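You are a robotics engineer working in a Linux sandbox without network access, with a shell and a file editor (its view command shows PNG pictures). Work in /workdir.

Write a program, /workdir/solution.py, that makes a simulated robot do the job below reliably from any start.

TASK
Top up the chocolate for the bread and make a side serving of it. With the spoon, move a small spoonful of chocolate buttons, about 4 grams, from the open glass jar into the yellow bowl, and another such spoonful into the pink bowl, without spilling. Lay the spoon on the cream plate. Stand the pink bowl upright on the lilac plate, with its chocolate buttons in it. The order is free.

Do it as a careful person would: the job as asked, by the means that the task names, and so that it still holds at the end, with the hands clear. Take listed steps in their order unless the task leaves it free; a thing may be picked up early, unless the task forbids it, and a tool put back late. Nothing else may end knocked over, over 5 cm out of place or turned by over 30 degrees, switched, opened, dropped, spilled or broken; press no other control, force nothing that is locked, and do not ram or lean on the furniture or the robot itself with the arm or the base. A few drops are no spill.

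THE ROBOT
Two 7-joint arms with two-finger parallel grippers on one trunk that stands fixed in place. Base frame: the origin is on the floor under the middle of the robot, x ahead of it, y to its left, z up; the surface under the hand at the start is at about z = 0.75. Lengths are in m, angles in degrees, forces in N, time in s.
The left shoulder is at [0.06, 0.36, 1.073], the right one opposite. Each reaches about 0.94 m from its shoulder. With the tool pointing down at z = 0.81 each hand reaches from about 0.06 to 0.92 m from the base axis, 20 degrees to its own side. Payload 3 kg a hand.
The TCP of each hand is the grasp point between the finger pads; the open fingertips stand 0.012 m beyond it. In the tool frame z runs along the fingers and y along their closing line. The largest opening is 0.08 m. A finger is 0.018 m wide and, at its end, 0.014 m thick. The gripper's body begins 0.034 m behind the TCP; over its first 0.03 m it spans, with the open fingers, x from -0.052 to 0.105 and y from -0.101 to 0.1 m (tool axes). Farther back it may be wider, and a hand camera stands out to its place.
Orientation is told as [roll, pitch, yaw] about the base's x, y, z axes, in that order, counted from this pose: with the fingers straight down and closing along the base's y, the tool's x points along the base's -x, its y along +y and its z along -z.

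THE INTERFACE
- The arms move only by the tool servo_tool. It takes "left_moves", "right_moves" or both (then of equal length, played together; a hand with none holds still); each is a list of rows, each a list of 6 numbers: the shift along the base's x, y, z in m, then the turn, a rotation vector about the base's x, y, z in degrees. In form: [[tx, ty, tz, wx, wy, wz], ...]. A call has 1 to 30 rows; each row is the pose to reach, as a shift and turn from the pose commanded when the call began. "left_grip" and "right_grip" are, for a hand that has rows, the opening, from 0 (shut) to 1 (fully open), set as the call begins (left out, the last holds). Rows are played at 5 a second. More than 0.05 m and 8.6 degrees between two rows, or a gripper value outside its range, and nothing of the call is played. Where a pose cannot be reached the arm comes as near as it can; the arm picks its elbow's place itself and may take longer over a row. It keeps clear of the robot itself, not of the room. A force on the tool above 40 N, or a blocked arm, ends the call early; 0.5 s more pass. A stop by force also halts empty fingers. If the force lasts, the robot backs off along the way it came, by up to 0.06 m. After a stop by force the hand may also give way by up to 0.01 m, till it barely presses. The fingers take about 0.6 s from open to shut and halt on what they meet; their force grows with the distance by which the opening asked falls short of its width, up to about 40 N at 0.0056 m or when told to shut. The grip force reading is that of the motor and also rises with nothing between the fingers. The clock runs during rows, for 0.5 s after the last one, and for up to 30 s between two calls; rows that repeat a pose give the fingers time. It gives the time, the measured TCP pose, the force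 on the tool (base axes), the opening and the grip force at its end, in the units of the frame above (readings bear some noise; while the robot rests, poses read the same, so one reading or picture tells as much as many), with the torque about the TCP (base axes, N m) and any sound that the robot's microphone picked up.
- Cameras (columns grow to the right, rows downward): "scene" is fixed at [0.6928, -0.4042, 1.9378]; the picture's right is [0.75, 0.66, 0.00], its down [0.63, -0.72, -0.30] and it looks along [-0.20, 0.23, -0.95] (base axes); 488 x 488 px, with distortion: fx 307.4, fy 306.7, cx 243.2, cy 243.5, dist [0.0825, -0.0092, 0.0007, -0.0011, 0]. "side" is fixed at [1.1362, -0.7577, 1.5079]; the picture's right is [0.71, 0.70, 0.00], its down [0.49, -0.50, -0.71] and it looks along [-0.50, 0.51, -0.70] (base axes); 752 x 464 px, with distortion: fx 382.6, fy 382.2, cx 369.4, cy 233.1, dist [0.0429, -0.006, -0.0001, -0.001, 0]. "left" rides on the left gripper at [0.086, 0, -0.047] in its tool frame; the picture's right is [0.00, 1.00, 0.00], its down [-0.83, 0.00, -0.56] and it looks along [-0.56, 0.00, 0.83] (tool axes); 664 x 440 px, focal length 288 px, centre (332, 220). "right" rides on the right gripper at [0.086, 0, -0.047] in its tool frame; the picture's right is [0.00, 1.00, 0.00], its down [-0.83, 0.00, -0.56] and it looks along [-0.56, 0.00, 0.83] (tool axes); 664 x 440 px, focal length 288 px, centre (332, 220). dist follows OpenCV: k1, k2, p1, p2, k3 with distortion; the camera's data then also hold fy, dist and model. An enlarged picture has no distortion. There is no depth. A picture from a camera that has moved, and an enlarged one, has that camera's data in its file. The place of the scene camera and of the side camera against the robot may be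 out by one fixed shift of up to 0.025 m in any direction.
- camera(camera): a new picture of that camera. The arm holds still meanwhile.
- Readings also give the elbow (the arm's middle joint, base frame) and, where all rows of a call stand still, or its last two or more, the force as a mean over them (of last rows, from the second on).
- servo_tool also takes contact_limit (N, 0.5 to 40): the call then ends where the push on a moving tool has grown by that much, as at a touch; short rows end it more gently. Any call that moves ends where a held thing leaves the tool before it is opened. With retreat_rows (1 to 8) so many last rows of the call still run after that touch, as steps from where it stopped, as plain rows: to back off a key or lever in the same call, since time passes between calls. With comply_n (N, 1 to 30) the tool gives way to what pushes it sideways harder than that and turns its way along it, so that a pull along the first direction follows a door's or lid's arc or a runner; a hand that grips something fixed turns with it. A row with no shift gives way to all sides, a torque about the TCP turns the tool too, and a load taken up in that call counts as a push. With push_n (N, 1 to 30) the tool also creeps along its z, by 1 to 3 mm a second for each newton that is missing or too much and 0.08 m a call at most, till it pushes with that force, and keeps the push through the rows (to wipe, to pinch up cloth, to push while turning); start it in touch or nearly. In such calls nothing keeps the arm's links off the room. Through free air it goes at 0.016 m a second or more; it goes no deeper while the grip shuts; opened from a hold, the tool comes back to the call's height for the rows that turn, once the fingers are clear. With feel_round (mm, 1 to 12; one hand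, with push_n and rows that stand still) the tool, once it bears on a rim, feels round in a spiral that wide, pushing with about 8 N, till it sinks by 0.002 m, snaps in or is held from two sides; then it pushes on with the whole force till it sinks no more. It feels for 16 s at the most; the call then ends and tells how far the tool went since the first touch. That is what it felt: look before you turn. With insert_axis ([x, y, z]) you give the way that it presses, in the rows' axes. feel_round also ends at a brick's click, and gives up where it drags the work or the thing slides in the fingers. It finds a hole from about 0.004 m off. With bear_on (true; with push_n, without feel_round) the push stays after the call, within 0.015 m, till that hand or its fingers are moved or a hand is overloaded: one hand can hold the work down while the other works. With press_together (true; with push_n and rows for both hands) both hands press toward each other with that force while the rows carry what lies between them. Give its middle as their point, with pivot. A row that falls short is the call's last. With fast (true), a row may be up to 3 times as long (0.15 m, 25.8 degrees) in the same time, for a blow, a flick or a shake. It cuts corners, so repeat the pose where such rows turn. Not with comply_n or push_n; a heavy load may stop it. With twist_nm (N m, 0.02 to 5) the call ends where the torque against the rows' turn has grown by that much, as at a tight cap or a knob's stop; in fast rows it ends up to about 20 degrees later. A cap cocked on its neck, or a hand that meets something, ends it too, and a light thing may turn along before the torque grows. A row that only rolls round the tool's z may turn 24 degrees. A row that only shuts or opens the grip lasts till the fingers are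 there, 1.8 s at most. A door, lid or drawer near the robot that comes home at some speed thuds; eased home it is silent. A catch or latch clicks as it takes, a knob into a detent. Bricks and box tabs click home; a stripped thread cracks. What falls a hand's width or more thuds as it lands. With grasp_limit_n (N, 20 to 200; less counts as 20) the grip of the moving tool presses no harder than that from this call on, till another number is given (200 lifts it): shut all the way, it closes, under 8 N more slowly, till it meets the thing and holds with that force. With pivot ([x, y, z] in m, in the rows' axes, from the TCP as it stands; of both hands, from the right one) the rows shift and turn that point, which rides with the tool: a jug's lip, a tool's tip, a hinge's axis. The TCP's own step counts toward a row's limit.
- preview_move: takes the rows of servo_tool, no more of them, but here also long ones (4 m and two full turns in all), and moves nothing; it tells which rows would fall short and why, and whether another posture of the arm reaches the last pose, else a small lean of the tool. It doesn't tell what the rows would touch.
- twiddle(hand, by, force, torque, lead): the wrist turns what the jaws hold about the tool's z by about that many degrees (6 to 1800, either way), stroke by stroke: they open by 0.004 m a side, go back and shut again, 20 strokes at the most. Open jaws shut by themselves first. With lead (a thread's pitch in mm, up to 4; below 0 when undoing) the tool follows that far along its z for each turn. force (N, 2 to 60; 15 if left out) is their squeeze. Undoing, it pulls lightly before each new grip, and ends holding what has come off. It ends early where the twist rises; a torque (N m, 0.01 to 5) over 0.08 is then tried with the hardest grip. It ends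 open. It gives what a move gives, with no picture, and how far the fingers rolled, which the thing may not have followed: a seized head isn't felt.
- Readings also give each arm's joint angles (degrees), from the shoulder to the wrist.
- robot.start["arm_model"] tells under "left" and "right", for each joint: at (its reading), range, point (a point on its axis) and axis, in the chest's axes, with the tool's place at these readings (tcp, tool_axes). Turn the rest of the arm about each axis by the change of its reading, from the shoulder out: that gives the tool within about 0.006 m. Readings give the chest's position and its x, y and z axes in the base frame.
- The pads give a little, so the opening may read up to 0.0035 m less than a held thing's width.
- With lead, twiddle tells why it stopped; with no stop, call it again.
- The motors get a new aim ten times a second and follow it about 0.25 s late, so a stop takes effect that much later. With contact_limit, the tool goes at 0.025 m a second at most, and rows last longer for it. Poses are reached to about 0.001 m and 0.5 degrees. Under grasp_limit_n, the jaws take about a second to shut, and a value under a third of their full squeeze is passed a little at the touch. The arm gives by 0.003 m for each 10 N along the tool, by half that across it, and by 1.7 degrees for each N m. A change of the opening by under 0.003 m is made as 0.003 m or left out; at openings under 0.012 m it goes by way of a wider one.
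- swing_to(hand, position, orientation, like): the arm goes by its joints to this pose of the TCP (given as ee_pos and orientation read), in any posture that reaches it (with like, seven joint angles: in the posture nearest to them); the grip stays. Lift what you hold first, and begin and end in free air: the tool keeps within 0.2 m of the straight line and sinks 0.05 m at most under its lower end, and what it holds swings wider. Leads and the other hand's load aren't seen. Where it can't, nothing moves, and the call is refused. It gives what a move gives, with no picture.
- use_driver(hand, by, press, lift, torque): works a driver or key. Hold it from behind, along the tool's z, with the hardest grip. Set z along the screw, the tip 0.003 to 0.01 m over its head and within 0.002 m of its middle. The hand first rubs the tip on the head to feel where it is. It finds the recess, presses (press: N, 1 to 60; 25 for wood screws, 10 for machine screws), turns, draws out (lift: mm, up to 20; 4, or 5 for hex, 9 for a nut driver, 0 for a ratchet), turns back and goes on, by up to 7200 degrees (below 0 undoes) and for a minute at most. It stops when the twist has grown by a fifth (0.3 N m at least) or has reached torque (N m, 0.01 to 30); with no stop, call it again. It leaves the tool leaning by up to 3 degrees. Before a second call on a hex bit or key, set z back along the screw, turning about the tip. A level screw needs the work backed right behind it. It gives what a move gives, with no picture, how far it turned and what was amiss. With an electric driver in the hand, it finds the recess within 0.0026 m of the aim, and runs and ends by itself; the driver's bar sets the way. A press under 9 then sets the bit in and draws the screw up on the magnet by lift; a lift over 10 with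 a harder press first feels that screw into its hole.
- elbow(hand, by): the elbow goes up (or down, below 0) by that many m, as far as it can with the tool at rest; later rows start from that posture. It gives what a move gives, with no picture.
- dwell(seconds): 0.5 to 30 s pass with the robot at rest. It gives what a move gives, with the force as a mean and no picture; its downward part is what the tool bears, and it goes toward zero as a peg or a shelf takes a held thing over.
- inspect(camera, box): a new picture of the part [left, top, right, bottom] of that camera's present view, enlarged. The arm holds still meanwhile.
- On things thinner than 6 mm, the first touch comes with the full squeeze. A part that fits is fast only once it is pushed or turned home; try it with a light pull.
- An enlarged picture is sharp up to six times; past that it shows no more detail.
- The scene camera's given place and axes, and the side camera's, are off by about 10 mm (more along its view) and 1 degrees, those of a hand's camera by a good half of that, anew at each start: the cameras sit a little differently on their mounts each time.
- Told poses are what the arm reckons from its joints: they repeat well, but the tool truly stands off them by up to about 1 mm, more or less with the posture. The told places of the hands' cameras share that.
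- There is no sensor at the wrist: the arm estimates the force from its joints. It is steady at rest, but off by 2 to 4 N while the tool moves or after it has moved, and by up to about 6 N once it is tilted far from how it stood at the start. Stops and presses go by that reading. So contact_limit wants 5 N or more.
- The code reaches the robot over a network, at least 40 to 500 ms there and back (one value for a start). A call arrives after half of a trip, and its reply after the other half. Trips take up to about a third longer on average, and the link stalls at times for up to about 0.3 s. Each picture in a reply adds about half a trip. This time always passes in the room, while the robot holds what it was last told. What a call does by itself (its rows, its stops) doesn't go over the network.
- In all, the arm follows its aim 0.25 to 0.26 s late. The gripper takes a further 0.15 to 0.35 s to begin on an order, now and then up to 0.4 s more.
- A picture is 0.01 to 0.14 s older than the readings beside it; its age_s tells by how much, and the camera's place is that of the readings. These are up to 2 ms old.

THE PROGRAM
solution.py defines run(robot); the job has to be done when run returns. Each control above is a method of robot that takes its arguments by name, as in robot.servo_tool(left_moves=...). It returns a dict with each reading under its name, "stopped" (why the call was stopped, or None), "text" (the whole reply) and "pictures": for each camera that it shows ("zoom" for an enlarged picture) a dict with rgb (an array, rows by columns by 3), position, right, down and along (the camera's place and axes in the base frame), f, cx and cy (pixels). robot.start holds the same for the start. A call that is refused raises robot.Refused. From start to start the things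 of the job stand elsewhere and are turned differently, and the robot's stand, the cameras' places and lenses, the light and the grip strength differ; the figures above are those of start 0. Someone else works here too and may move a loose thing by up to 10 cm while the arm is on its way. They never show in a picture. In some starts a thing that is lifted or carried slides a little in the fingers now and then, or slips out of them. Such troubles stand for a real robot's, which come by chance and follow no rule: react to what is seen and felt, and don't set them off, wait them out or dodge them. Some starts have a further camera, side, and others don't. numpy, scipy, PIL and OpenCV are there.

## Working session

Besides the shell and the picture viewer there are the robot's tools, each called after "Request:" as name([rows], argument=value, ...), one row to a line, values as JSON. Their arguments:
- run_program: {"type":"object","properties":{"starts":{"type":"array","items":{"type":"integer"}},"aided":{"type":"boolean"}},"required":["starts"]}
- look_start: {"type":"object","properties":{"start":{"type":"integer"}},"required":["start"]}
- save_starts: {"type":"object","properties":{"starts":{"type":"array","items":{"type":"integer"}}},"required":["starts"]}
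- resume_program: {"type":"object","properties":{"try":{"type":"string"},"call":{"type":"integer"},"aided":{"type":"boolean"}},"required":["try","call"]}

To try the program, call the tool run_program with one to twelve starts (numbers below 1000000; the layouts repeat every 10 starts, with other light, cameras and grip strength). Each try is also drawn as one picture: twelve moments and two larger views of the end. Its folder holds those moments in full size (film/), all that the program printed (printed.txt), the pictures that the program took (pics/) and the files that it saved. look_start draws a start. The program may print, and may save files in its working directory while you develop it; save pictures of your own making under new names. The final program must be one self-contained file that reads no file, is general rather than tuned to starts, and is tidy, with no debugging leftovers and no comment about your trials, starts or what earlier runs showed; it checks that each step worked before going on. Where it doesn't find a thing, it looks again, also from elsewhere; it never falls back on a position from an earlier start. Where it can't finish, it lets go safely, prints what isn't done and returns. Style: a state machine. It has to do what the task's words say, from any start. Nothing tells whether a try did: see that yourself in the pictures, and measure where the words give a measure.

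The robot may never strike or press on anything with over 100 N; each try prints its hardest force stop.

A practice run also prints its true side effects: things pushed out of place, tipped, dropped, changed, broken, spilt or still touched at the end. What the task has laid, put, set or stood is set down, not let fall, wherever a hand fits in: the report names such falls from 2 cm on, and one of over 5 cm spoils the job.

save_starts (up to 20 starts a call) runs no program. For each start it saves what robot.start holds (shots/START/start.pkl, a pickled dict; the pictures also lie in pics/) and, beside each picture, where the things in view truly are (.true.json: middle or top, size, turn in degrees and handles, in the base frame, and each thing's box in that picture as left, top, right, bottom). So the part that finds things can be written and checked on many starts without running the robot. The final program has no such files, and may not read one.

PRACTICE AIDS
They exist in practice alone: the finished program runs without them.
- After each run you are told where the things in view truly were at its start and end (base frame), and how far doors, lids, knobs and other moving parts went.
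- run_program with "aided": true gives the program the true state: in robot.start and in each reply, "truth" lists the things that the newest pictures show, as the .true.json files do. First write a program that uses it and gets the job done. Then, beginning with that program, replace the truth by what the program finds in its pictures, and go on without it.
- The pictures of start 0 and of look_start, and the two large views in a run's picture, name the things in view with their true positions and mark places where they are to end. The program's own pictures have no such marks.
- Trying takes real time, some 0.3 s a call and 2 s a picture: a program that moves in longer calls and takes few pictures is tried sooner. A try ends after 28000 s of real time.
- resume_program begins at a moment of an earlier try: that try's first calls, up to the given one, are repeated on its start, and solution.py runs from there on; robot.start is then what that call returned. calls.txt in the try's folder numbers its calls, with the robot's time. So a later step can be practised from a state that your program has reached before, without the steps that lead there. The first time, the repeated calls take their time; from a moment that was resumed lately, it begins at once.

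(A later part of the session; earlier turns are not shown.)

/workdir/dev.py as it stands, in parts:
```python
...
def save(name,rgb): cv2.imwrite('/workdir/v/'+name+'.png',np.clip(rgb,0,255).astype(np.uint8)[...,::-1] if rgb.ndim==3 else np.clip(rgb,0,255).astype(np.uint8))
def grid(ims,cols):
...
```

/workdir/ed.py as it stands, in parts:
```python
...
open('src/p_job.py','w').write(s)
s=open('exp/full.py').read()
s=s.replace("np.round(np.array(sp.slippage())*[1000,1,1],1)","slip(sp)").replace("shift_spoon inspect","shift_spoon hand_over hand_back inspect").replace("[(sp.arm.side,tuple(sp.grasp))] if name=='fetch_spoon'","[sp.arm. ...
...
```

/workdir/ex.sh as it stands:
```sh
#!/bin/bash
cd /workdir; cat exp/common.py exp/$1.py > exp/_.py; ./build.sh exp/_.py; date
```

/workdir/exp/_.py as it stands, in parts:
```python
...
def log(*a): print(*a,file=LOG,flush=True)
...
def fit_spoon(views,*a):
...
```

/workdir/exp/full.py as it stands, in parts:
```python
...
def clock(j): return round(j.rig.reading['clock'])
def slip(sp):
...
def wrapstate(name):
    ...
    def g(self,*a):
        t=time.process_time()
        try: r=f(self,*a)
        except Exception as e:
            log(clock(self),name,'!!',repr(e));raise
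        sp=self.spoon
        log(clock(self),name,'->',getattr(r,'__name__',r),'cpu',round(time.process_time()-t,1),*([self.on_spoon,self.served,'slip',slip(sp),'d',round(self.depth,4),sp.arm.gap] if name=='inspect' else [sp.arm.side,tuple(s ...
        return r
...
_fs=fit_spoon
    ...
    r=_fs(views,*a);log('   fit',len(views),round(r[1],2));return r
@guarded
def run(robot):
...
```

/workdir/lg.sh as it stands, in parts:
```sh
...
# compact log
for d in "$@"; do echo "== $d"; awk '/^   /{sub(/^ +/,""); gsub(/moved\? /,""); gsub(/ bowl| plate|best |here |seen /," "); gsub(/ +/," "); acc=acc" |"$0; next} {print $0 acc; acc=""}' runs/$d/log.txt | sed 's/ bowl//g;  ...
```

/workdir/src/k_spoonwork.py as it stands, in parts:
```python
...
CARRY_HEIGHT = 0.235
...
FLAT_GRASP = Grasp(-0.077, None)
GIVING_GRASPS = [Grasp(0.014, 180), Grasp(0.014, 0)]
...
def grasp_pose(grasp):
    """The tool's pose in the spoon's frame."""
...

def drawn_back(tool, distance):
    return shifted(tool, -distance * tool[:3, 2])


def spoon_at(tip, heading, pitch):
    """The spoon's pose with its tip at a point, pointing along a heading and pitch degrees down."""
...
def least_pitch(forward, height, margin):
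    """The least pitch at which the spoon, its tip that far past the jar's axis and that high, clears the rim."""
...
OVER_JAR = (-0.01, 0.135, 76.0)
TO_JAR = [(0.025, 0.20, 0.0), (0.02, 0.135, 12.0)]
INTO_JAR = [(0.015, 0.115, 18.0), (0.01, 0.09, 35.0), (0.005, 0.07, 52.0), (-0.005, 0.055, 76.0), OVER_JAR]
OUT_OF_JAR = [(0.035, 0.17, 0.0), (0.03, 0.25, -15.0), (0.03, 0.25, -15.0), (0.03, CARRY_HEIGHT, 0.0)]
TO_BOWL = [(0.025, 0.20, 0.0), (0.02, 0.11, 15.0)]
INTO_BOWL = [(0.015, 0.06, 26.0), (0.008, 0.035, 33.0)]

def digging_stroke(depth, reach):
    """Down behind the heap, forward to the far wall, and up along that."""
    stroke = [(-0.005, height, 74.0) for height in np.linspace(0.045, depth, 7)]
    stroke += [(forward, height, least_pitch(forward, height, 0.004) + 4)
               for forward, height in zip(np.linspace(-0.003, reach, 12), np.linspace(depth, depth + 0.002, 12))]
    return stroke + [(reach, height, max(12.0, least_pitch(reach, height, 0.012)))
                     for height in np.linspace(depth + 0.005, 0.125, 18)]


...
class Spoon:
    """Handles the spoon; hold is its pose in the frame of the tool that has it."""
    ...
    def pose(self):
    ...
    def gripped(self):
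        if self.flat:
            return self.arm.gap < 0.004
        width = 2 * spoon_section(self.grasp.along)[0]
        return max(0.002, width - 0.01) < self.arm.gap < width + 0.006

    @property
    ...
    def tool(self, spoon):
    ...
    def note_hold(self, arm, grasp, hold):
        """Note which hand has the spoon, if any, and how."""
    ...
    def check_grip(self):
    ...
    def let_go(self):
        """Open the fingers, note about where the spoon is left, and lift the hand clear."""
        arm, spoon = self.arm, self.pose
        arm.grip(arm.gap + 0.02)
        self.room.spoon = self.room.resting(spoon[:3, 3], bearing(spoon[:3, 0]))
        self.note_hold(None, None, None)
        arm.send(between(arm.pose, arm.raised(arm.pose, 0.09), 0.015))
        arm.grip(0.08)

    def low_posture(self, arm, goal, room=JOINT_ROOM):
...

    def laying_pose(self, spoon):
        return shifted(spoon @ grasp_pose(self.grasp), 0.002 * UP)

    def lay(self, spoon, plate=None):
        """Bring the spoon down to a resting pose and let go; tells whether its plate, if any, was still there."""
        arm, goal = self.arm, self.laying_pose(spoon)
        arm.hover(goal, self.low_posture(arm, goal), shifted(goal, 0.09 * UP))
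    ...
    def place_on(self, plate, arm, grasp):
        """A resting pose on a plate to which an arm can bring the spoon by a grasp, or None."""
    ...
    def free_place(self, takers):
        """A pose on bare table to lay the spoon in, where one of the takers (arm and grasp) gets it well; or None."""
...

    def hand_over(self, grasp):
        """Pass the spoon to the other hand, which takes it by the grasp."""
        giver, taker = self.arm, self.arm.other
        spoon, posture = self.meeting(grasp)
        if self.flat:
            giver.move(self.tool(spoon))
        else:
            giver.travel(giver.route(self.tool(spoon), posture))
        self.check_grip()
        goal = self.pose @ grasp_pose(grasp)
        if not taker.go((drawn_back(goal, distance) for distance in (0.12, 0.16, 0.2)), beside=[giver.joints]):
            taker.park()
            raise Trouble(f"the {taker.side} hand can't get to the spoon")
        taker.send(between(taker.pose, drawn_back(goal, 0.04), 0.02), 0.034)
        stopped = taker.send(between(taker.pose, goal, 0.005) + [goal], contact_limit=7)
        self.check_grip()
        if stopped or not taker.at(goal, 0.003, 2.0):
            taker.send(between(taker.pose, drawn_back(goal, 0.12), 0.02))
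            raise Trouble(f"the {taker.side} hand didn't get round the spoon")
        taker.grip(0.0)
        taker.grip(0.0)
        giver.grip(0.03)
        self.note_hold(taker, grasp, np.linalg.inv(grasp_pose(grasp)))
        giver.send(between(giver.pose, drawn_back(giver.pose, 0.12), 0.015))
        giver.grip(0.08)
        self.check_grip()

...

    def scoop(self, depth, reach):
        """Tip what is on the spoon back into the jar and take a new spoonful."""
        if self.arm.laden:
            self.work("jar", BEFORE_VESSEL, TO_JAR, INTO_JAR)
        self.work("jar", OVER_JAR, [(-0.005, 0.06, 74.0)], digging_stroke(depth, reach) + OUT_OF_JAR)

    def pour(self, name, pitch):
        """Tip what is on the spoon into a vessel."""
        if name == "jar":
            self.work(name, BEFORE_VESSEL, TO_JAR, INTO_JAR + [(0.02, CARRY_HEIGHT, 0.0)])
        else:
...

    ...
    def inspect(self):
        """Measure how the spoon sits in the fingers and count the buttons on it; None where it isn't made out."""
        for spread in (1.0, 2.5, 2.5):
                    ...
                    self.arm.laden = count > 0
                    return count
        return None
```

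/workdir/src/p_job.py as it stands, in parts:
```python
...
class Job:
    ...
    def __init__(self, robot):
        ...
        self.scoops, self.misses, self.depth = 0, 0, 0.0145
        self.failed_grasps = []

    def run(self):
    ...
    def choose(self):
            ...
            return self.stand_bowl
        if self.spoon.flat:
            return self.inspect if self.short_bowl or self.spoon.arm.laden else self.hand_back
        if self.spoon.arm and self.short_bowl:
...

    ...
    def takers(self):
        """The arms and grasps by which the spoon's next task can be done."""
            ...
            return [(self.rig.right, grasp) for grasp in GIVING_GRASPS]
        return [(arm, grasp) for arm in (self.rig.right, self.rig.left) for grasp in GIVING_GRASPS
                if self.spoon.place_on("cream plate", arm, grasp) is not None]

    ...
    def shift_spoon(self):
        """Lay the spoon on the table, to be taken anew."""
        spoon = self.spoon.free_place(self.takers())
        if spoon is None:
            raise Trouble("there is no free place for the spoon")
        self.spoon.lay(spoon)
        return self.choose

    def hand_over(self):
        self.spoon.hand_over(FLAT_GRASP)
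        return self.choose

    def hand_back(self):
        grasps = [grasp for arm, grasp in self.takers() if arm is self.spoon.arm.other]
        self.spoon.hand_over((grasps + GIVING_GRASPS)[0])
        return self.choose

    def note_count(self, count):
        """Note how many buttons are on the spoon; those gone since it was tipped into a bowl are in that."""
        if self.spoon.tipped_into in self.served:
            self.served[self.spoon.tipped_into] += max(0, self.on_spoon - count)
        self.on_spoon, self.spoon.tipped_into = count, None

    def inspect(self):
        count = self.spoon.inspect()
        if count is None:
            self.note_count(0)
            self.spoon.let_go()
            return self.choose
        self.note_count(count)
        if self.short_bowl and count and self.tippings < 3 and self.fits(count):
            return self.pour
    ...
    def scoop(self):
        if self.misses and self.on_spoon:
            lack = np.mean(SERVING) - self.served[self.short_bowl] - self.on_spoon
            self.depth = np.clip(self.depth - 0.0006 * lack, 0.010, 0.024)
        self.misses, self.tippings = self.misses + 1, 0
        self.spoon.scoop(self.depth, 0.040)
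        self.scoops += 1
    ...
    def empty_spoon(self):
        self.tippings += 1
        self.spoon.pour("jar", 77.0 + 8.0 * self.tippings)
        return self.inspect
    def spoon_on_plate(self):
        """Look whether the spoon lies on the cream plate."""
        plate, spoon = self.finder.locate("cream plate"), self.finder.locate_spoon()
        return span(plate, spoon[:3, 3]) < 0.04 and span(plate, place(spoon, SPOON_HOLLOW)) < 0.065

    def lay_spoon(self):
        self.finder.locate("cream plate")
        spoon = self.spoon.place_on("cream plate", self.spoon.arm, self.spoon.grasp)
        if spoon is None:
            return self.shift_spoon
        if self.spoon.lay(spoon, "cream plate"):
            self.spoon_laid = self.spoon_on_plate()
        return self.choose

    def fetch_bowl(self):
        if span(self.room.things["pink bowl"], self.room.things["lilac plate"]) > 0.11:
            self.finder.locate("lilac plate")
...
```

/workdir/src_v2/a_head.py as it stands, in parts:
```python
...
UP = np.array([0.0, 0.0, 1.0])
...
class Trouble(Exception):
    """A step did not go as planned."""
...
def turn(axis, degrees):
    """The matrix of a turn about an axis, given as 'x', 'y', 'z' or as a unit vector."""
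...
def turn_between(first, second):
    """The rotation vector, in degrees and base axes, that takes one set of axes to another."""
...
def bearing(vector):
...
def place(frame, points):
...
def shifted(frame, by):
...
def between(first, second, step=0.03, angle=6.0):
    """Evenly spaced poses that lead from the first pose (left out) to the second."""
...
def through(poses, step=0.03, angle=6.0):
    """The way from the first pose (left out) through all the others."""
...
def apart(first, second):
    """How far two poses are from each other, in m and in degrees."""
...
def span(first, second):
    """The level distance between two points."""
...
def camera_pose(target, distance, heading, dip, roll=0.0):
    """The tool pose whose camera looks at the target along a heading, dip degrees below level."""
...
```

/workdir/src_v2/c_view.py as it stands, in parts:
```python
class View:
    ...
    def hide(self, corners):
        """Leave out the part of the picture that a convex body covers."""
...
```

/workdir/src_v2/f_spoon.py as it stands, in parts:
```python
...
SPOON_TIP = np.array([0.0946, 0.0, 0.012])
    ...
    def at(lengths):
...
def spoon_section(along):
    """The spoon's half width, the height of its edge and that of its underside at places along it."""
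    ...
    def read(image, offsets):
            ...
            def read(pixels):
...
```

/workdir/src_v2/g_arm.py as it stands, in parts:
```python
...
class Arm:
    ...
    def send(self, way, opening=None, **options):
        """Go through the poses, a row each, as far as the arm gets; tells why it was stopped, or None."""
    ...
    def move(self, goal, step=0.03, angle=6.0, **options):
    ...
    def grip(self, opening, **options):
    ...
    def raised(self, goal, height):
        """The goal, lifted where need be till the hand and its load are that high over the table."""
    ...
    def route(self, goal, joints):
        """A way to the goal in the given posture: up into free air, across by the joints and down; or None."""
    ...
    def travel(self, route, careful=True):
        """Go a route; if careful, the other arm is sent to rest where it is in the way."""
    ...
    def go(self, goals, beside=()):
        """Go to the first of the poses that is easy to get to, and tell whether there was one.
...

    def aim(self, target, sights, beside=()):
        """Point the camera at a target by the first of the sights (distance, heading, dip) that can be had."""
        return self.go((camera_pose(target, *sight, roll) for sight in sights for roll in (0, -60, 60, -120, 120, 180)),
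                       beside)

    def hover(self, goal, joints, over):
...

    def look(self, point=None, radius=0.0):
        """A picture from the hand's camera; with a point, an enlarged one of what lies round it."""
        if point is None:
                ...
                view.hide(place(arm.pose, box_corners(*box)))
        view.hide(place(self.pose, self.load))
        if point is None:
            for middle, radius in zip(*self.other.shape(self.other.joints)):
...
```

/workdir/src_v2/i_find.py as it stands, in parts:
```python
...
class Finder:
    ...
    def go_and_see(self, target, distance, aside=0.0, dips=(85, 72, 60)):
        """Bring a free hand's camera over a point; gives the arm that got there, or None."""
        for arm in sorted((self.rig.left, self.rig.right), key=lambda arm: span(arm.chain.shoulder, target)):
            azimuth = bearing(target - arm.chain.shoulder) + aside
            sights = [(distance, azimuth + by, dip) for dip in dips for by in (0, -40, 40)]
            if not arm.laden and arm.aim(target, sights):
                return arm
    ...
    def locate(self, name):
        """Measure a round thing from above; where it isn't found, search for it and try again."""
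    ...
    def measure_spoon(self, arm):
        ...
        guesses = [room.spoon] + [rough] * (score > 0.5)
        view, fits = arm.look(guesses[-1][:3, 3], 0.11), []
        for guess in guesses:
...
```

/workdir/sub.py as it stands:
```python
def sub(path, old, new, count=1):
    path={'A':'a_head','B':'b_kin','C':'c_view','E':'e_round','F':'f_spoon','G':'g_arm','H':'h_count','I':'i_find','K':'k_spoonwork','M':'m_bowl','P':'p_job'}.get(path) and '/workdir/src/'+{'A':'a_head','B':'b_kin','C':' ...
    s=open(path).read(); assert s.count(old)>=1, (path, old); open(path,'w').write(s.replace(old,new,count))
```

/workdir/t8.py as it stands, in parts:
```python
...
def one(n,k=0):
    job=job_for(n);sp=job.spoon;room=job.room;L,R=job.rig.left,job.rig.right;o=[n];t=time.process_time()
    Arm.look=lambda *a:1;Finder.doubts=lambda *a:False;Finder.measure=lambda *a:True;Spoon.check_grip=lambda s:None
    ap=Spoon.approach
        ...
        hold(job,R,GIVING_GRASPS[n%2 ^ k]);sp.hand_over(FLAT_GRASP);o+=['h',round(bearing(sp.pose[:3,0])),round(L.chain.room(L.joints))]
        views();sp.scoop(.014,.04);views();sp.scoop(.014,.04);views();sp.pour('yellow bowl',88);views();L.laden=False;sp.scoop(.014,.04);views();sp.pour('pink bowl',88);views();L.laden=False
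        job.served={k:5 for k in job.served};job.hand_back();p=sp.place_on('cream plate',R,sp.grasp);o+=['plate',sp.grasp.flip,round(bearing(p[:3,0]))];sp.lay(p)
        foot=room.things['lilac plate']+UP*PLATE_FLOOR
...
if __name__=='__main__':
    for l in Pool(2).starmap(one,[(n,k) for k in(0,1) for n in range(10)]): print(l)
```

```bash
cd /workdir && export OMP_NUM_THREADS=1 && cp -r src src_v3 && python - <<'E'
from sub import sub
sub('K','''OUT_OF_JAR = [(0.035, 0.17, 0.0), (0.03, 0.25, -15.0), (0.03, 0.25, -15.0), (0.03, CARRY_HEIGHT, 0.0)]
TO_BOWL''','''OUT_OF_JAR = [(0.02, 0.125, 12.0), (0.02, 0.125, 12.0), (0.02, 0.17, 0.0), (0.02, 0.17, 0.0), (0.02, CARRY_HEIGHT, 0.0)]
TO_BOWL''')
sub('K','''TO_JAR = [(0.025, 0.20, 0.0), (0.02, 0.135, 12.0)]
INTO_JAR = [(0.015, 0.115, 18.0), (0.01, 0.09, 35.0), (0.005, 0.07, 52.0), (-0.005, 0.055, 76.0), OVER_JAR]''','''TO_JAR = [(0.02, 0.19, 0.0), (0.02, 0.135, 10.0)]
INTO_JAR = [(0.018, 0.105, 13.0), (0.012, 0.085, 33.0), (0.005, 0.068, 52.0), (-0.005, 0.055, 76.0), OVER_JAR]''')
sub('K','''def digging_stroke(depth, reach):
    """Down behind the heap, forward to the far wall, and up along that."""
    stroke = [(-0.005, height, 74.0) for height in np.linspace(0.045, depth, 7)]
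    stroke += [(forward, height, least_pitch(forward, height, 0.004) + 4)
               for forward, height in zip(np.linspace(-0.003, reach, 12), np.linspace(depth, depth + 0.002, 12))]
    return stroke + [(reach, height, max(12.0, least_pitch(reach, height, 0.012)))
                     for height in np.linspace(depth + 0.005, 0.125, 18)]
''','''def digging_stroke(depth):
    """Down behind the heap, forward to the far wall, up along that, and away from it well below the rim."""
    wall = 0.04
    forth = np.linspace((-0.003, depth), (wall, depth + 0.002), 12)
    up = np.r_[np.linspace((wall, depth + 0.005), (wall, 0.076), 11), np.linspace((0.037, 0.081), (0.022, 0.097), 6)]
    return ([(-0.005, height, 74.0) for height in np.linspace(0.045, depth, 7)]
            + [(*tip, least_pitch(*tip, 0.004) + 4) for tip in forth]
            + [(*tip, least_pitch(*tip, margin)) for tip, margin in zip(up, np.linspace(0.012, 0.006, len(up)))])
''')
sub('K','''    def scoop(self, depth, reach):''','''    def scoop(self, depth):''')
sub('K','digging_stroke(depth, reach) + OUT','digging_stroke(depth) + OUT')
sub('K','''        if self.flat:
            return self.arm.gap < 0.004
        width = 2 * spoon_section(self.grasp.along)[0]
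        return max(0.002, width - 0.01) < self.arm.gap < width + 0.006
''','''        return fills(self.arm.gap, self.grasp)
''')
sub('K','''def drawn_back(''','''def fills(gap, grasp):
    """Whether shut fingers stand as far apart as they do with the spoon between them."""
    width = 0.002 if grasp == FLAT_GRASP else 2 * spoon_section(grasp.along)[0]
    return max(0.0012, width - 0.01) < gap < width + 0.008


def drawn_back(''')
sub('K','''        arm.send(between(arm.pose, arm.raised(arm.pose, 0.09), 0.015))
        arm.grip(0.08)
''','''        back = drawn_back(arm.pose, 0.045)
        arm.send(through([arm.pose, back, arm.raised(back, 0.09)], 0.015))
        arm.grip(0.08)
''')
sub('K','''    def laying_pose(self, spoon):
        return shifted(spoon @ grasp_pose(self.grasp), 0.002 * UP)
''','''    def laying_pose(self, spoon):
        """The tool's pose that leaves the spoon in a resting pose; held flat, it can only be stood on its tip."""
        if self.flat:
            return self.tool(spoon_at(place(spoon, SPOON_TIP * [1, 1, 0]) + 0.004 * UP, bearing(spoon[:3, 0]), 34.0))
        return shifted(spoon @ grasp_pose(self.grasp), 0.002 * UP)
''')
sub('K','''    def hand_over(self, grasp):
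        """Pass the spoon to the other hand, which takes it by the grasp."""
        giver, taker = self.arm, self.arm.other
        spoon, posture''','''    def check_seat(self):
        """Look with the hand's own camera whether the spoon has pivoted in an edge grasp, and note that."""
        view, pivot, fits = self.arm.look(past_load=False), grasp_pose(self.grasp)[:3, 3], []
        for pitch in (0, -15, 15, -30, 30, 45):
            start = self.arm.pose @ np.linalg.inv(grasp_pose(self.grasp)) @ pose(pivot, turn("y", pitch)) @ pose(-pivot)
            spoon, score = fit_spoon([view], start, (0.003, 0.0005, 0.002, 1.5, 4.0, 1.0), pivot)
            fits.append((score - abs(pitch) / 1000, spoon))
        score, spoon = max(fits, key=lambda fit: fit[0])
        if score > 0.18 and apart(spoon, self.pose)[1] > 7:
            self.note_hold(self.arm, self.grasp, np.linalg.inv(self.arm.pose) @ spoon)

    def hand_over(self, grasp):
        """Pass the spoon to the other hand, which takes it by the grasp."""
        giver, taker = self.arm, self.arm.other
        spoon, posture''')
sub('K','''            giver.travel(giver.route(self.tool(spoon), posture))
        self.check_grip()
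''','''            giver.travel(giver.route(self.tool(spoon), posture))
            self.check_seat()
            giver.move(self.tool(spoon))
        self.check_grip()
''')
sub('K','''        if stopped or not taker.at(goal, 0.003, 2.0):
            taker.send(between(taker.pose, drawn_back(goal, 0.12), 0.02))
            raise Trouble(f"the {taker.side} hand didn't get round the spoon")
        taker.grip(0.0)
        taker.grip(0.0)
        giver.grip(0.03)
''','''        if not stopped and taker.at(goal, 0.003, 2.0):
            taker.grip(0.0)
            taker.grip(0.0)
        if not fills(taker.gap, grasp):
            taker.grip(0.034)
            taker.send(between(taker.pose, drawn_back(goal, 0.12), 0.02))
            raise Trouble(f"the {taker.side} hand didn't get hold of the spoon")
        giver.grip(0.03)
''')
sub('K','''        """Measure how the spoon sits in the fingers and count the buttons on it; None where it isn't made out."""''','''        """Measure how the spoon sits in the fingers and count the buttons on it."""''')
sub('K','''                    return count
        return None''','''                    return count
        raise Trouble("the spoon can't be made out in the fingers")''')
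sub('G','''    def look(self, point=None, radius=0.0):
        """A picture from the hand's camera; with a point, an enlarged one of what lies round it."""''','''    def look(self, point=None, radius=0.0, past_load=True):
        """A picture from the hand's camera; with a point, an enlarged one of what lies round it."""''')
sub('G','''        view.hide(place(self.pose, self.load))
        if point is None:''','''        if past_load:
            view.hide(place(self.pose, self.load))
        if past_load and point is None:''')
sub('G','''    def aim(self, target, sights, beside=()):
        """Point the camera at a target by the first of the sights (distance, heading, dip) that can be had."""
        return self.go((camera_pose(target, *sight, roll) for sight in sights for roll in (0, -60, 60, -120, 120, 180)),
                       beside)
''','''    def aim(self, target, sights, beside=(), aside=0.0):
        """Point the camera at a target, or aside of it, by the first sight (distance, heading, dip) that can be had."""
        return self.go((camera_pose(target, *sight, roll) @ pose([0.0, aside, 0.0])
                        for sight in sights for roll in (0, -60, 60, -120, 120, 180)), beside)
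''')
sub('I','''        """Bring a free hand's camera over a point; gives the arm that got there, or None."""
        for arm in sorted((self.rig.left, self.rig.right), key=lambda arm: span(arm.chain.shoulder, target)):''','''        """Bring a camera over a point, an empty hand's if one can get there; gives that arm, or None."""
        for arm in sorted((self.rig.left, self.rig.right), key=lambda arm: (len(arm.load), span(arm.chain.shoulder, target))):''')
sub('I','arm.aim(target, sights):','arm.aim(target, sights, aside=0.7 * distance if len(arm.load) else 0.0):')
sub('I','arm.look(guesses[-1][:3, 3], 0.11)','arm.look(guesses[-1][:3, 3], 0.135)')
# job
sub('P','''        self.failed_grasps = []
''','''        self.failed_grasps, self.fumbles = [], 0
''')
sub('P','''        if self.spoon.flat:
            return self.inspect''','''        if self.spoon.arm and self.fumbles >= 2:
            return self.shift_spoon
        if self.spoon.flat:
            return self.inspect''')
sub('P','''        return [(arm, grasp) for arm in (self.rig.right, self.rig.left) for grasp in GIVING_GRASPS
''','''        return [(arm, grasp) for arm in (self.rig.right, self.rig.left) for grasp in GIVING_GRASPS[::-1]
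''')
sub('P','''        self.spoon.lay(spoon)
        return self.choose

    def hand_over(self):
        self.spoon.hand_over(FLAT_GRASP)
        return self.choose

    def hand_back(self):
        grasps = [grasp for arm, grasp in self.takers() if arm is self.spoon.arm.other]
        self.spoon.hand_over((grasps + GIVING_GRASPS)[0])
        return self.choose
''','''        self.spoon.lay(spoon)
        self.fumbles = 0
        return self.choose

    def pass_spoon(self, grasp):
        self.fumbles += 1
        self.spoon.hand_over(grasp)
        self.fumbles = 0
        return self.choose

    def hand_over(self):
        return self.pass_spoon(FLAT_GRASP)

    def hand_back(self):
        grasps = [grasp for arm, grasp in self.takers() if arm is self.spoon.arm.other]
        return self.pass_spoon((grasps + GIVING_GRASPS)[0])
''')
sub('P','''        count = self.spoon.inspect()
        if count is None:
            self.note_count(0)
            self.spoon.let_go()
            return self.choose
        self.note_count(count)
''','''        self.fumbles += 1
        count = self.spoon.inspect()
        self.fumbles -= 1
        self.note_count(count)
''')
sub('P','''        if self.misses and self.on_spoon:
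            lack''','''        if self.misses:
            lack''')
sub('P','self.depth - 0.0006 * lack, 0.010, 0.024','self.depth - 0.0004 * lack, 0.009, 0.024')
sub('P','self.spoon.scoop(self.depth, 0.040)','self.spoon.scoop(self.depth)')
sub('P','''        self.finder.locate("cream plate")
        spoon = self.spoon.place_on("cream plate", self.spoon.arm, self.spoon.grasp)
        if spoon is None:
            return self.shift_spoon
        if self.spoon.lay(spoon, "cream plate"):
            self.spoon_laid = self.spoon_on_plate()
        return self.choose
''','''        spoon = self.spoon.place_on("cream plate", self.spoon.arm, self.spoon.grasp)
        if spoon is None:
            return self.shift_spoon
        if self.spoon.lay(spoon, "cream plate"):
            self.spoon_laid = self.spoon_on_plate()
        else:
            self.finder.locate("cream plate")
        return self.choose
''')
sub('P','''            return self.inspect if self.short_bowl or self.spoon.arm.laden else self.hand_back''','''            return self.inspect''')
E
grep -n "def lay" -A16 src/k_spoonwork.py | head -40
```

```text
163:    def laying_pose(self, spoon):
164-        """The tool's pose that leaves the spoon in a resting pose; held flat, it can only be stood on its tip."""
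165-        if self.flat:
166-            return self.tool(spoon_at(place(spoon, SPOON_TIP * [1, 1, 0]) + 0.004 * UP, bearing(spoon[:3, 0]), 34.0))
167-        return shifted(spoon @ grasp_pose(self.grasp), 0.002 * UP)
168-
169:    def lay(self, spoon, plate=None):
170-        """Bring the spoon down to a resting pose and let go; tells whether its plate, if any, was still there."""
171-        arm, goal = self.arm, self.laying_pose(spoon)
172-        arm.hover(goal, self.low_posture(arm, goal), shifted(goal, 0.09 * UP))
173-        self.check_grip()
174-        for height, step in ((0.045, 0.015), (0.006, 0.005), (0.0, 0.0008)):
175-            touched = arm.send(between(arm.pose, shifted(goal, height * UP), step), contact_limit=7)
176-            self.check_grip()
177-            if not arm.at(shifted(goal, height * UP), 0.008 if touched else 0.004, 3.0):
178-                raise Trouble("the spoon met something on its way down")
179-            if plate and height and self.finder.doubts(arm.look(), plate):
180-                arm.move(arm.raised(arm.pose, 0.15), 0.015)
181-                return False
182-        self.let_go()
183-        return True
184-
185-    def place_on(self, plate, arm, grasp):
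```

```bash
cd /workdir && export OMP_NUM_THREADS=1 && python - <<'E'
from sub import sub
sub('P','''        """Lay the spoon on the table, to be taken anew."""
''','''        """Lay the spoon on the table, to be taken anew."""
        if self.spoon.arm.laden:
            self.spoon.pour("jar")
            self.spoon.arm.laden = False
''')
sub('P','''self.spoon.pour("jar", 77.0 + 8.0 * self.tippings)''','''self.spoon.pour("jar")''')
sub('K','def pour(self, name, pitch):','def pour(self, name, pitch=80.0):')
sub('t8.py','Spoon.check_grip=lambda s:None','Spoon.check_grip=lambda s:None;Spoon.check_seat=lambda s:None;import dev;dev.fills=lambda *a:True')
s=open('t8.py').read().replace('scoop(.014,.04)','scoop(.014)').replace("job.served={k:5","o+=['flatlay',sp.free_place(job.takers()) is not None];job.served={k:5").replace('for k in(0,1) for n','for k in(0,) for n');open('t8.py','w').write(s)
s=open('exp/full.py').read()
s=s.replace("log(clock(self),name,'!!',repr(e));raise","log(clock(self),name,'!!',repr(e),self.rig.left.gap,self.rig.right.gap);raise")
s=s.replace("@guarded","""_cs=Spoon.check_seat
def check_seat(self):
    global fit_spoon
    R=[];old=fit_spoon;T=self.pose
    def f(*a):
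        r=_fs(*a);R.append((round(r[1],2),round(turn_between(np.eye(3),(np.linalg.inv(T)@r[0])[:3,:3])[1])));return r
    fit_spoon=f
    try: _cs(self)
    finally: fit_spoon=old
    log('   seat',R[0],max(R),slip(self)[4])
Spoon.check_seat=check_seat
@guarded""")
open('exp/full.py','w').write(s)
E
time python t8.py; ./ex.sh full
```

```text
0 l-lrlrl-l-l-lrlr h -85 35 v+++ j-90/42 v+++ j-90/35 j-90/42 v+++ y-90/44 v+++ j-90/42 v+++ p-100/25 v+++ flatlay True plate 0 -15 bowl right 6
1 lrlrlrlrlrlrlrlr h -85 35 v+++ j-90/26 v+++ j-80/37 j-90/26 v+++ y-90/51 v+++ j-90/26 v+++ p-110/22 v+++ flatlay True plate 0 -15 bowl right 6
2 ----lr-r----lr-r free ([0.5, -0.22], 30) h -85 35 v+++ j-90/33 v+++ j-90/36 j-90/33 v+++ y-110/56 v+++ j-90/33 v+++ p-100/25 v+++ flatlay True plate 0 -15 bowl right 6
3 lrlrl-lrlrlr---- h -85 35 v+++ j-90/45 v+++ j-90/51 j-90/45 v+++ y-90/25 v+++ j-90/45 v+++ p-100/27 v+++ flatlay True plate 0 -15 bowl right 5
4 lr-r-rlr-rl--rlr h -85 35 v+++ j-90/47 v+++ j-90/48 j-90/47 v+++ y-80/46 v+++ j-90/46 v+++ p-100/21 v+++ flatlay True plate 0 -15 bowl right 6
5 -rlrlr-rlr-r-r-r h -85 35 v+++ j-90/38 v+++ j-90/27 j-90/37 v+++ y-90/52 v+++ j-90/36 v+++ p-100/27 v+++ flatlay True plate 0 -15 bowl right 7
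6 lrlrlr-rlrlrlr-r h -85 35 v+++ j-90/44 v+++ j-90/31 j-90/44 v+++ y-90/53 v+++ j-90/44 v+++ p-90/21 v+++ flatlay True plate 0 -15 bowl right 6
7 lrlrlrlrlrlrlrlr h -85 35 v+++ j-90/47 v+++ j-90/50 j-90/47 v+++ y-80/45 v+++ j-90/46 v+++ p-100/26 v+++ flatlay True plate 0 -15 bowl right 8
8 lrlrlrlrlrl-lrlr h -85 35 v+++ j-90/43 v+++ j-90/48 j-90/43 v+++ y-120/43 v+++ j-90/43 v+++ p-120/23 v+++ flatlay True plate 0 -150 bowl right 6
9 ---r-r-------r-r h -85 35 v+++ j-90/44 v+++ j-90/35 j-90/44 v+++ y-90/25 v+++ j-90/44 v+++ p-140/24 v+++ flatlay True 'NoneType' object is not subscriptable 5
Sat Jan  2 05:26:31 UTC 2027
real	0m42.831s
user	1m11.506s
sys	0m0.409s
```

Request:
run_program(starts=[100,102,106,109], aided=true)

```text
start 100: the program ran to its end; ended at 647 s after 336 calls; force stops 0; side effects: none; picture: runs/019_start100/film.png
truly, at the start (base frame, m): spoon middle [0.529, 0.21, 0.759], turned 92.0 degrees; glass jar middle [0.648, 0.356, 0.804], turned 43.0 degrees; yellow bowl middle [0.664, -0.089, 0.775], turned 168.0 degrees; pink bowl middle [0.392, -0.055, 0.775], turned 50.0 degrees; plate middle [0.453, -0.373, 0.759], turned 118.0 degrees; plate middle [0.891, -0.424, 0.759], turned -126.0 degrees; chocolate chip middle [0.661, -0.107, 0.759], turned 109.0 degrees; chocolate chip middle [0.657, -0.094, 0.759], turned 165.0 degrees; chocolate chip middle [0.643, -0.085, 0.759], turned 130.0 degrees; chocolate chip middle [0.678, -0.102, 0.759], turned 168.0 degrees; chocolate chip middle [0.635, -0.075, 0.76], turned -123.0 degrees; chocolate chip middle [0.644, -0.075, 0.762], turned 54.0 degrees; chocolate chip middle [0.649, -0.058, 0.773], turned -127.0 degrees; chocolate chip middle [0.666, -0.085, 0.759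], turned 80.0 degrees; chocolate chip middle [0.656, -0.077, 0.759], turned -134.0 degrees; chocolate chip middle [0.656, -0.065, 0.769], turned -35.0 degrees
truly, at the end (base frame, m): spoon middle [0.43, -0.367, 0.772], turned -15.0 degrees; glass jar middle [0.647, 0.351, 0.804], turned 42.0 degrees; yellow bowl middle [0.664, -0.089, 0.775], turned 168.0 degrees; pink bowl middle [0.892, -0.425, 0.785], turned 170.0 degrees; plate middle [0.453, -0.373, 0.759], turned 118.0 degrees; plate middle [0.891, -0.424, 0.759], turned -126.0 degrees
Done: the yellow bowl got about 4.2 g
Done: the pink bowl got about 3.5 g
Done: laying the spoon on the cream plate
Done: standing the pink bowl on the lilac plate

start 102: the program ran to its end; ended at 626 s after 312 calls; force stops 0; side effects: none; picture: runs/019_start102/film.png
truly, at the start (base frame, m): spoon middle [0.381, 0.19, 0.759], turned -61.0 degrees; glass jar middle [0.535, 0.208, 0.804], turned 140.0 degrees; yellow bowl middle [0.556, -0.064, 0.775], turned -90.0 degrees; pink bowl middle [0.395, -0.054, 0.775], turned -11.0 degrees; plate middle [0.453, -0.443, 0.759], turned -93.0 degrees; plate middle [0.752, -0.362, 0.759], turned -119.0 degrees; chocolate chip middle [0.552, -0.033, 0.76], turned -33.0 degrees; chocolate chip middle [0.539, -0.048, 0.76], turned -25.0 degrees; chocolate chip middle [0.528, -0.053, 0.76], turned -50.0 degrees; chocolate chip middle [0.565, -0.047, 0.759], turned -90.0 degrees; chocolate chip middle [0.518, -0.075, 0.767], turned -122.0 degrees; chocolate chip middle [0.527, -0.064, 0.76], turned 175.0 degrees; chocolate chip middle [0.526, -0.072, 0.764], turned -18.0 degrees; chocolate chip middle [0.534, -0.077, 0.769], turned 67.0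 degrees; chocolate chip middle [0.528, -0.084, 0.773], turned -26.0 degrees; chocolate chip middle [0.552, -0.062, 0.759], turned -179.0 degrees
truly, at the end (base frame, m): spoon middle [0.429, -0.437, 0.772], turned -15.0 degrees; glass jar middle [0.535, 0.204, 0.804], turned 140.0 degrees; yellow bowl middle [0.556, -0.064, 0.775], turned -90.0 degrees; pink bowl middle [0.754, -0.362, 0.785], turned -10.0 degrees; plate middle [0.453, -0.443, 0.759], turned -93.0 degrees; plate middle [0.752, -0.362, 0.759], turned -119.0 degrees
Done: the yellow bowl got about 4.2 g
Done: the pink bowl got about 3.5 g
Done: laying the spoon on the cream plate
Done: standing the pink bowl on the lilac plate

start 106: the program ran to its end; ended at 625 s after 299 calls; force stops 0; side effects: none; picture: runs/019_start106/film.png
truly, at the start (base frame, m): spoon middle [0.433, 0.225, 0.759], turned -28.0 degrees; glass jar middle [0.557, 0.454, 0.804], turned 107.0 degrees; yellow bowl middle [0.617, 0.018, 0.775], turned 88.0 degrees; pink bowl middle [0.442, 0.033, 0.775], turned 55.0 degrees; plate middle [0.471, -0.264, 0.759], turned 39.0 degrees; plate middle [0.75, -0.299, 0.759], turned 18.0 degrees; chocolate chip middle [0.62, -0.013, 0.76], turned 145.0 degrees; chocolate chip middle [0.607, 0.002, 0.759], turned 88.0 degrees; chocolate chip middle [0.726, -0.053, 0.765], turned -29.0 degrees; chocolate chip middle [0.633, 0.002, 0.76], turned 154.0 degrees; chocolate chip middle [0.755, -0.055, 0.777], turned 10.0 degrees; chocolate chip middle [0.644, 0.006, 0.76], turned 128.0 degrees; chocolate chip middle [0.599, 0.018, 0.759], turned 29.0 degrees; chocolate chip middle [0.621, 0.016, 0.759], turned 0.0 degrees; chocolate chip middle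 [0.774, -0.061, 0.779], turned -80.0 degrees; chocolate chip middle [0.766, -0.054, 0.777], turned 96.0 degrees
truly, at the end (base frame, m): spoon middle [0.449, -0.258, 0.772], turned -15.0 degrees; glass jar middle [0.557, 0.453, 0.804], turned 106.0 degrees; yellow bowl middle [0.617, 0.018, 0.775], turned 88.0 degrees; pink bowl middle [0.749, -0.299, 0.785], turned 54.0 degrees; plate middle [0.471, -0.264, 0.759], turned 39.0 degrees; plate middle [0.75, -0.299, 0.759], turned 18.0 degrees
Done: the yellow bowl got about 3.5 g
Done: the pink bowl got about 4.2 g
Done: laying the spoon on the cream plate
Done: standing the pink bowl on the lilac plate

start 109: the program ran to its end; ended at 776 s after 382 calls; force stops 0; side effects: none; picture: runs/019_start109/film.png
truly, at the start (base frame, m): spoon middle [0.317, 0.321, 0.759], turned 104.0 degrees; glass jar middle [0.592, 0.412, 0.804], turned 34.0 degrees; yellow bowl middle [0.454, -0.023, 0.775], turned 88.0 degrees; pink bowl middle [0.409, 0.129, 0.775], turned 179.0 degrees; plate middle [0.34, -0.28, 0.759], turned 37.0 degrees; plate middle [0.634, -0.408, 0.759], turned -52.0 degrees; chocolate chip middle [0.457, -0.054, 0.76], turned 145.0 degrees; chocolate chip middle [0.481, -0.035, 0.76], turned 128.0 degrees; chocolate chip middle [0.492, -0.014, 0.767], turned 51.0 degrees; chocolate chip middle [0.47, -0.039, 0.76], turned 153.0 degrees; chocolate chip middle [0.482, -0.003, 0.773], turned 153.0 degrees; chocolate chip middle [0.476, -0.011, 0.769], turned -116.0 degrees; chocolate chip middle [0.483, -0.016, 0.764], turned 160.0 degrees; chocolate chip middle [0.483, -0.024, 0.76], turned -7.0 degrees; chocolate chip middle [0.444, -0.039, 0.759], turned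 88.0 degrees; chocolate chip middle [0.485, -0.009, 0.76], turned -31.0 degrees
truly, at the end (base frame, m): spoon middle [0.318, -0.274, 0.772], turned -15.0 degrees; glass jar middle [0.593, 0.406, 0.804], turned 34.0 degrees; yellow bowl middle [0.454, -0.023, 0.775], turned 88.0 degrees; pink bowl middle [0.639, -0.406, 0.785], turned 180.0 degrees; plate middle [0.34, -0.28, 0.759], turned 37.0 degrees; plate middle [0.634, -0.408, 0.759], turned -52.0 degrees
fetch_spoon: the right arm was stopped: stopped in row 4 (right hand): the held thing left the tool; the commanded pose is now the measured one
Done: the yellow bowl got about 3.5 g
Done: the pink bowl got about 3.5 g
Done: laying the spoon on the cream plate
Done: standing the pink bowl on the lilac plate
```

```bash
cd /workdir && export OMP_NUM_THREADS=1 && cat > ends.py <<'E'
from dev import *
ims=[]
for f in sorted(sum([glob.glob(f'runs/{p}/end.png') for p in sys.argv[1:]],[])):
    im=cv2.imread(f)[...,::-1];im=np.hstack([im[:,112:552],im[:,664+112:664+552]]);im=(255*(im/255)**.7).astype(np.uint8).copy();cv2.putText(im,f.split('/')[1],(4,20),0,.7,(255,0,0),2);ims.append(im)
save('a',grid(ims,2))
E
python ends.py '019*'; for s in 100 102 106 109; do grep -E "inspect|seat|!!|hand_|shift" runs/019_start$s/log.txt | sed 's/ bowl//g; s/cpu [0-9.]*//; s/[{}'"'"']//g; s/  */ /g; s/inspect -> //; s/yellow/y/; s/pink/p/' | cut -c1-130; echo; done
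```

```text
 seat (0.26, -5) (0.26, -3) 0.1
107 hand_over -> choose left (-0.077, None) 0.0028
117 scoop 0 y: 0, p: 0 slip [1.9, 0.3, -2.4, -0.8, -2.1, 0.4] d 0.0145 0.0028
134 scoop -> inspect 
147 scoop 8 y: 0, p: 0 slip [2.4, -0.1, -3.9, -0.9, -2.9, 0.5] d 0.0145 0.0028
174 scoop -> inspect 
187 scoop 7 y: 0, p: 0 slip [2.4, 0.3, -4.1, -0.2, -3.1, 0.4] d 0.0155 0.0028
215 scoop -> inspect 
228 scoop 7 y: 0, p: 0 slip [2.5, 0.2, -4.3, -1.1, -3.2, 0.3] d 0.0161 0.0028
255 scoop -> inspect 
268 pour 6 y: 0, p: 0 slip [2.4, 0.1, -4.1, -1.7, -3.3, 0.2] d 0.0167 0.0028
288 pour -> inspect 
300 scoop 0 y: 6, p: 0 slip [2.4, -0.2, -4.4, -1.1, -3.1, 0.4] d 0.0167 0.0028
317 scoop -> inspect 
330 scoop 3 y: 6, p: 0 slip [2.5, 0.1, -4.2, -1.2, -3.1, 0.2] d 0.0167 0.0028
358 scoop -> inspect 
371 scoop 2 y: 6, p: 0 slip [2.4, 0.1, -4.2, -0.5, -3.2, 0.2] d 0.0157 0.0028
398 scoop -> inspect 
411 scoop 4 y: 6, p: 0 slip [2.9, -0.1, -4.6, -1.5, -3.5, 0.1] d 0.0143 0.0028
438 scoop -> inspect 
451 scoop 7 y: 6, p: 0 slip [2.5, 0.4, -4.4, -0.4, -3.2, 0.2] d 0.0137 0.0028
479 scoop -> inspect 
492 pour 5 y: 6, p: 0 slip [2.4, 0.2, -4.7, -1.3, -3.5, 0.1] d 0.0143 0.0028
511 pour -> inspect 
521 hand_back 0 y: 6, p: 5 slip [2.3, -0.1, -4.3, -1.6, -3.4, 0.1] d 0.0143 0.0028
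546 hand_back -> choose right (0.014, 0) 0.0056

151 shift_spoon -> choose 
 seat (0.24, -5) (0.24, -5) -0.3
206 hand_over -> choose left (-0.077, None) 0.0028
217 scoop 0 y: 0, p: 0 slip [-0.3, 0.1, -2.2, -0.4, -1.2, -0.2] d 0.0145 0.0028
240 scoop -> inspect 
251 scoop 11 y: 0, p: 0 slip [-0.0, -0.2, -3.1, -0.1, -1.6, -0.1] d 0.0145 0.0028
283 scoop -> inspect 
295 pour 6 y: 0, p: 0 slip [0.2, -0.2, -4.0, -0.7, -1.9, -0.3] d 0.0167 0.0028
318 pour -> inspect 
329 scoop 0 y: 6, p: 0 slip [0.1, -0.5, -4.0, -0.7, -1.8, -0.2] d 0.0167 0.0028
351 scoop -> inspect 
364 scoop 1 y: 6, p: 0 slip [-0.0, -0.1, -3.8, -0.7, -2.0, -0.3] d 0.0167 0.0028
395 scoop -> inspect 
406 scoop 3 y: 6, p: 0 slip [0.0, -0.3, -4.1, -0.0, -1.8, -0.4] d 0.0149 0.0028
438 scoop -> inspect 
450 pour 5 y: 6, p: 0 slip [0.1, -0.6, -3.8, -0.4, -2.0, -0.4] d 0.0139 0.0028
472 pour -> inspect 
484 hand_back 0 y: 6, p: 5 slip [0.2, -0.2, -3.8, -0.3, -1.9, -0.4] d 0.0139 0.0028
512 hand_back -> choose right (0.014, 0) 0.0056

 seat (0.32, -2) (0.35, -8) 0.1
116 hand_over -> choose left (-0.077, None) 0.0028
128 scoop 0 y: 0, p: 0 slip [1.5, -2.3, -0.9, -1.1, -2.0, 0.1] d 0.0145 0.0028
146 scoop -> inspect 
161 scoop 8 y: 0, p: 0 slip [2.4, -2.3, -2.1, -1.3, -2.4, -0.1] d 0.0145 0.0028
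192 scoop -> inspect 
206 scoop 9 y: 0, p: 0 slip [2.0, -2.2, -2.6, -1.4, -2.6, -0.3] d 0.0155 0.0028
237 scoop -> inspect 
251 pour 5 y: 0, p: 0 slip [2.0, -2.5, -2.9, -1.4, -2.9, -0.1] d 0.0169 0.0028
272 pour -> inspect 
284 scoop 0 y: 5, p: 0 slip [1.5, -2.4, -2.5, -1.2, -2.2, -0.2] d 0.0169 0.0028
302 scoop -> inspect 
317 scoop 4 y: 5, p: 0 slip [1.7, -2.2, -1.9, -1.2, -2.2, -0.2] d 0.0169 0.0028
346 scoop -> inspect 
361 scoop 4 y: 5, p: 0 slip [1.9, -1.8, -3.3, -1.1, -3.1, -0.5] d 0.0163 0.0028
391 scoop -> inspect 
405 scoop 7 y: 5, p: 0 slip [1.8, -2.1, -2.8, -1.1, -2.6, -0.2] d 0.0157 0.0028
435 scoop -> inspect 
450 pour 6 y: 5, p: 0 slip [1.8, -2.3, -2.2, -1.4, -2.1, -0.2] d 0.0163 0.0028
470 pour -> inspect 
480 hand_back 0 y: 5, p: 6 slip [1.4, -2.3, -1.9, -1.3, -2.2, -0.2] d 0.0163 0.0028
507 hand_back -> choose right (0.014, 0) 0.0053

90 fetch_spoon !! Trouble(the right arm was stopped: stopped in row 4 (right hand): the held thing left the tool; the commanded po
 seat (0.23, -2) (0.23, 2) 0.0
155 hand_over -> choose left (-0.077, None) 0.0027
165 scoop 0 y: 0, p: 0 slip [3.5, -1.5, -2.4, -0.2, -2.8, 0.5] d 0.0145 0.0027
183 scoop -> inspect 
197 scoop 11 y: 0, p: 0 slip [3.5, -2.0, -4.2, -0.8, -3.2, 0.5] d 0.0145 0.0027
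226 scoop -> inspect 
240 scoop 9 y: 0, p: 0 slip [3.9, -2.2, -4.8, -0.9, -3.6, 0.5] d 0.0167 0.0027
269 scoop -> inspect 
283 pour 5 y: 0, p: 0 slip [3.9, -2.3, -4.9, -1.5, -3.7, 0.4] d 0.0181 0.0027
302 pour -> inspect 
312 scoop 0 y: 5, p: 0 slip [4.0, -2.2, -4.9, -1.9, -3.9, 0.2] d 0.0181 0.0027
330 scoop -> inspect 
344 scoop 1 y: 5, p: 0 slip [4.1, -2.3, -4.6, -1.6, -3.9, 0.4] d 0.0181 0.0027
372 scoop -> inspect 
386 scoop 4 y: 5, p: 0 slip [4.6, -1.8, -5.4, -1.4, -4.4, 0.4] d 0.0163 0.0027
415 scoop -> inspect 
429 scoop 2 y: 5, p: 0 slip [4.2, -2.5, -5.1, -1.9, -4.3, 0.4] d 0.0157 0.0027
457 scoop -> inspect 
471 scoop 10 y: 5, p: 0 slip [4.2, -2.1, -5.5, -1.7, -4.3, 0.2] d 0.0143 0.0027
500 scoop -> inspect 
514 scoop 4 y: 5, p: 0 slip [4.6, -2.0, -5.4, -1.6, -4.5, 0.4] d 0.0161 0.0027
542 scoop -> inspect 
556 pour 5 y: 5, p: 0 slip [4.5, -1.8, -5.0, -1.4, -4.1, 0.2] d 0.0155 0.0027
576 pour -> inspect 
588 hand_back 0 y: 5, p: 5 slip [4.3, -2.0, -5.1, -1.5, -4.0, 0.2] d 0.0155 0.0027
616 hand_back -> choose right (0.014, 180) 0.0051
616 lay_spoon -> shift_spoon 
639 shift_spoon -> choose 
```

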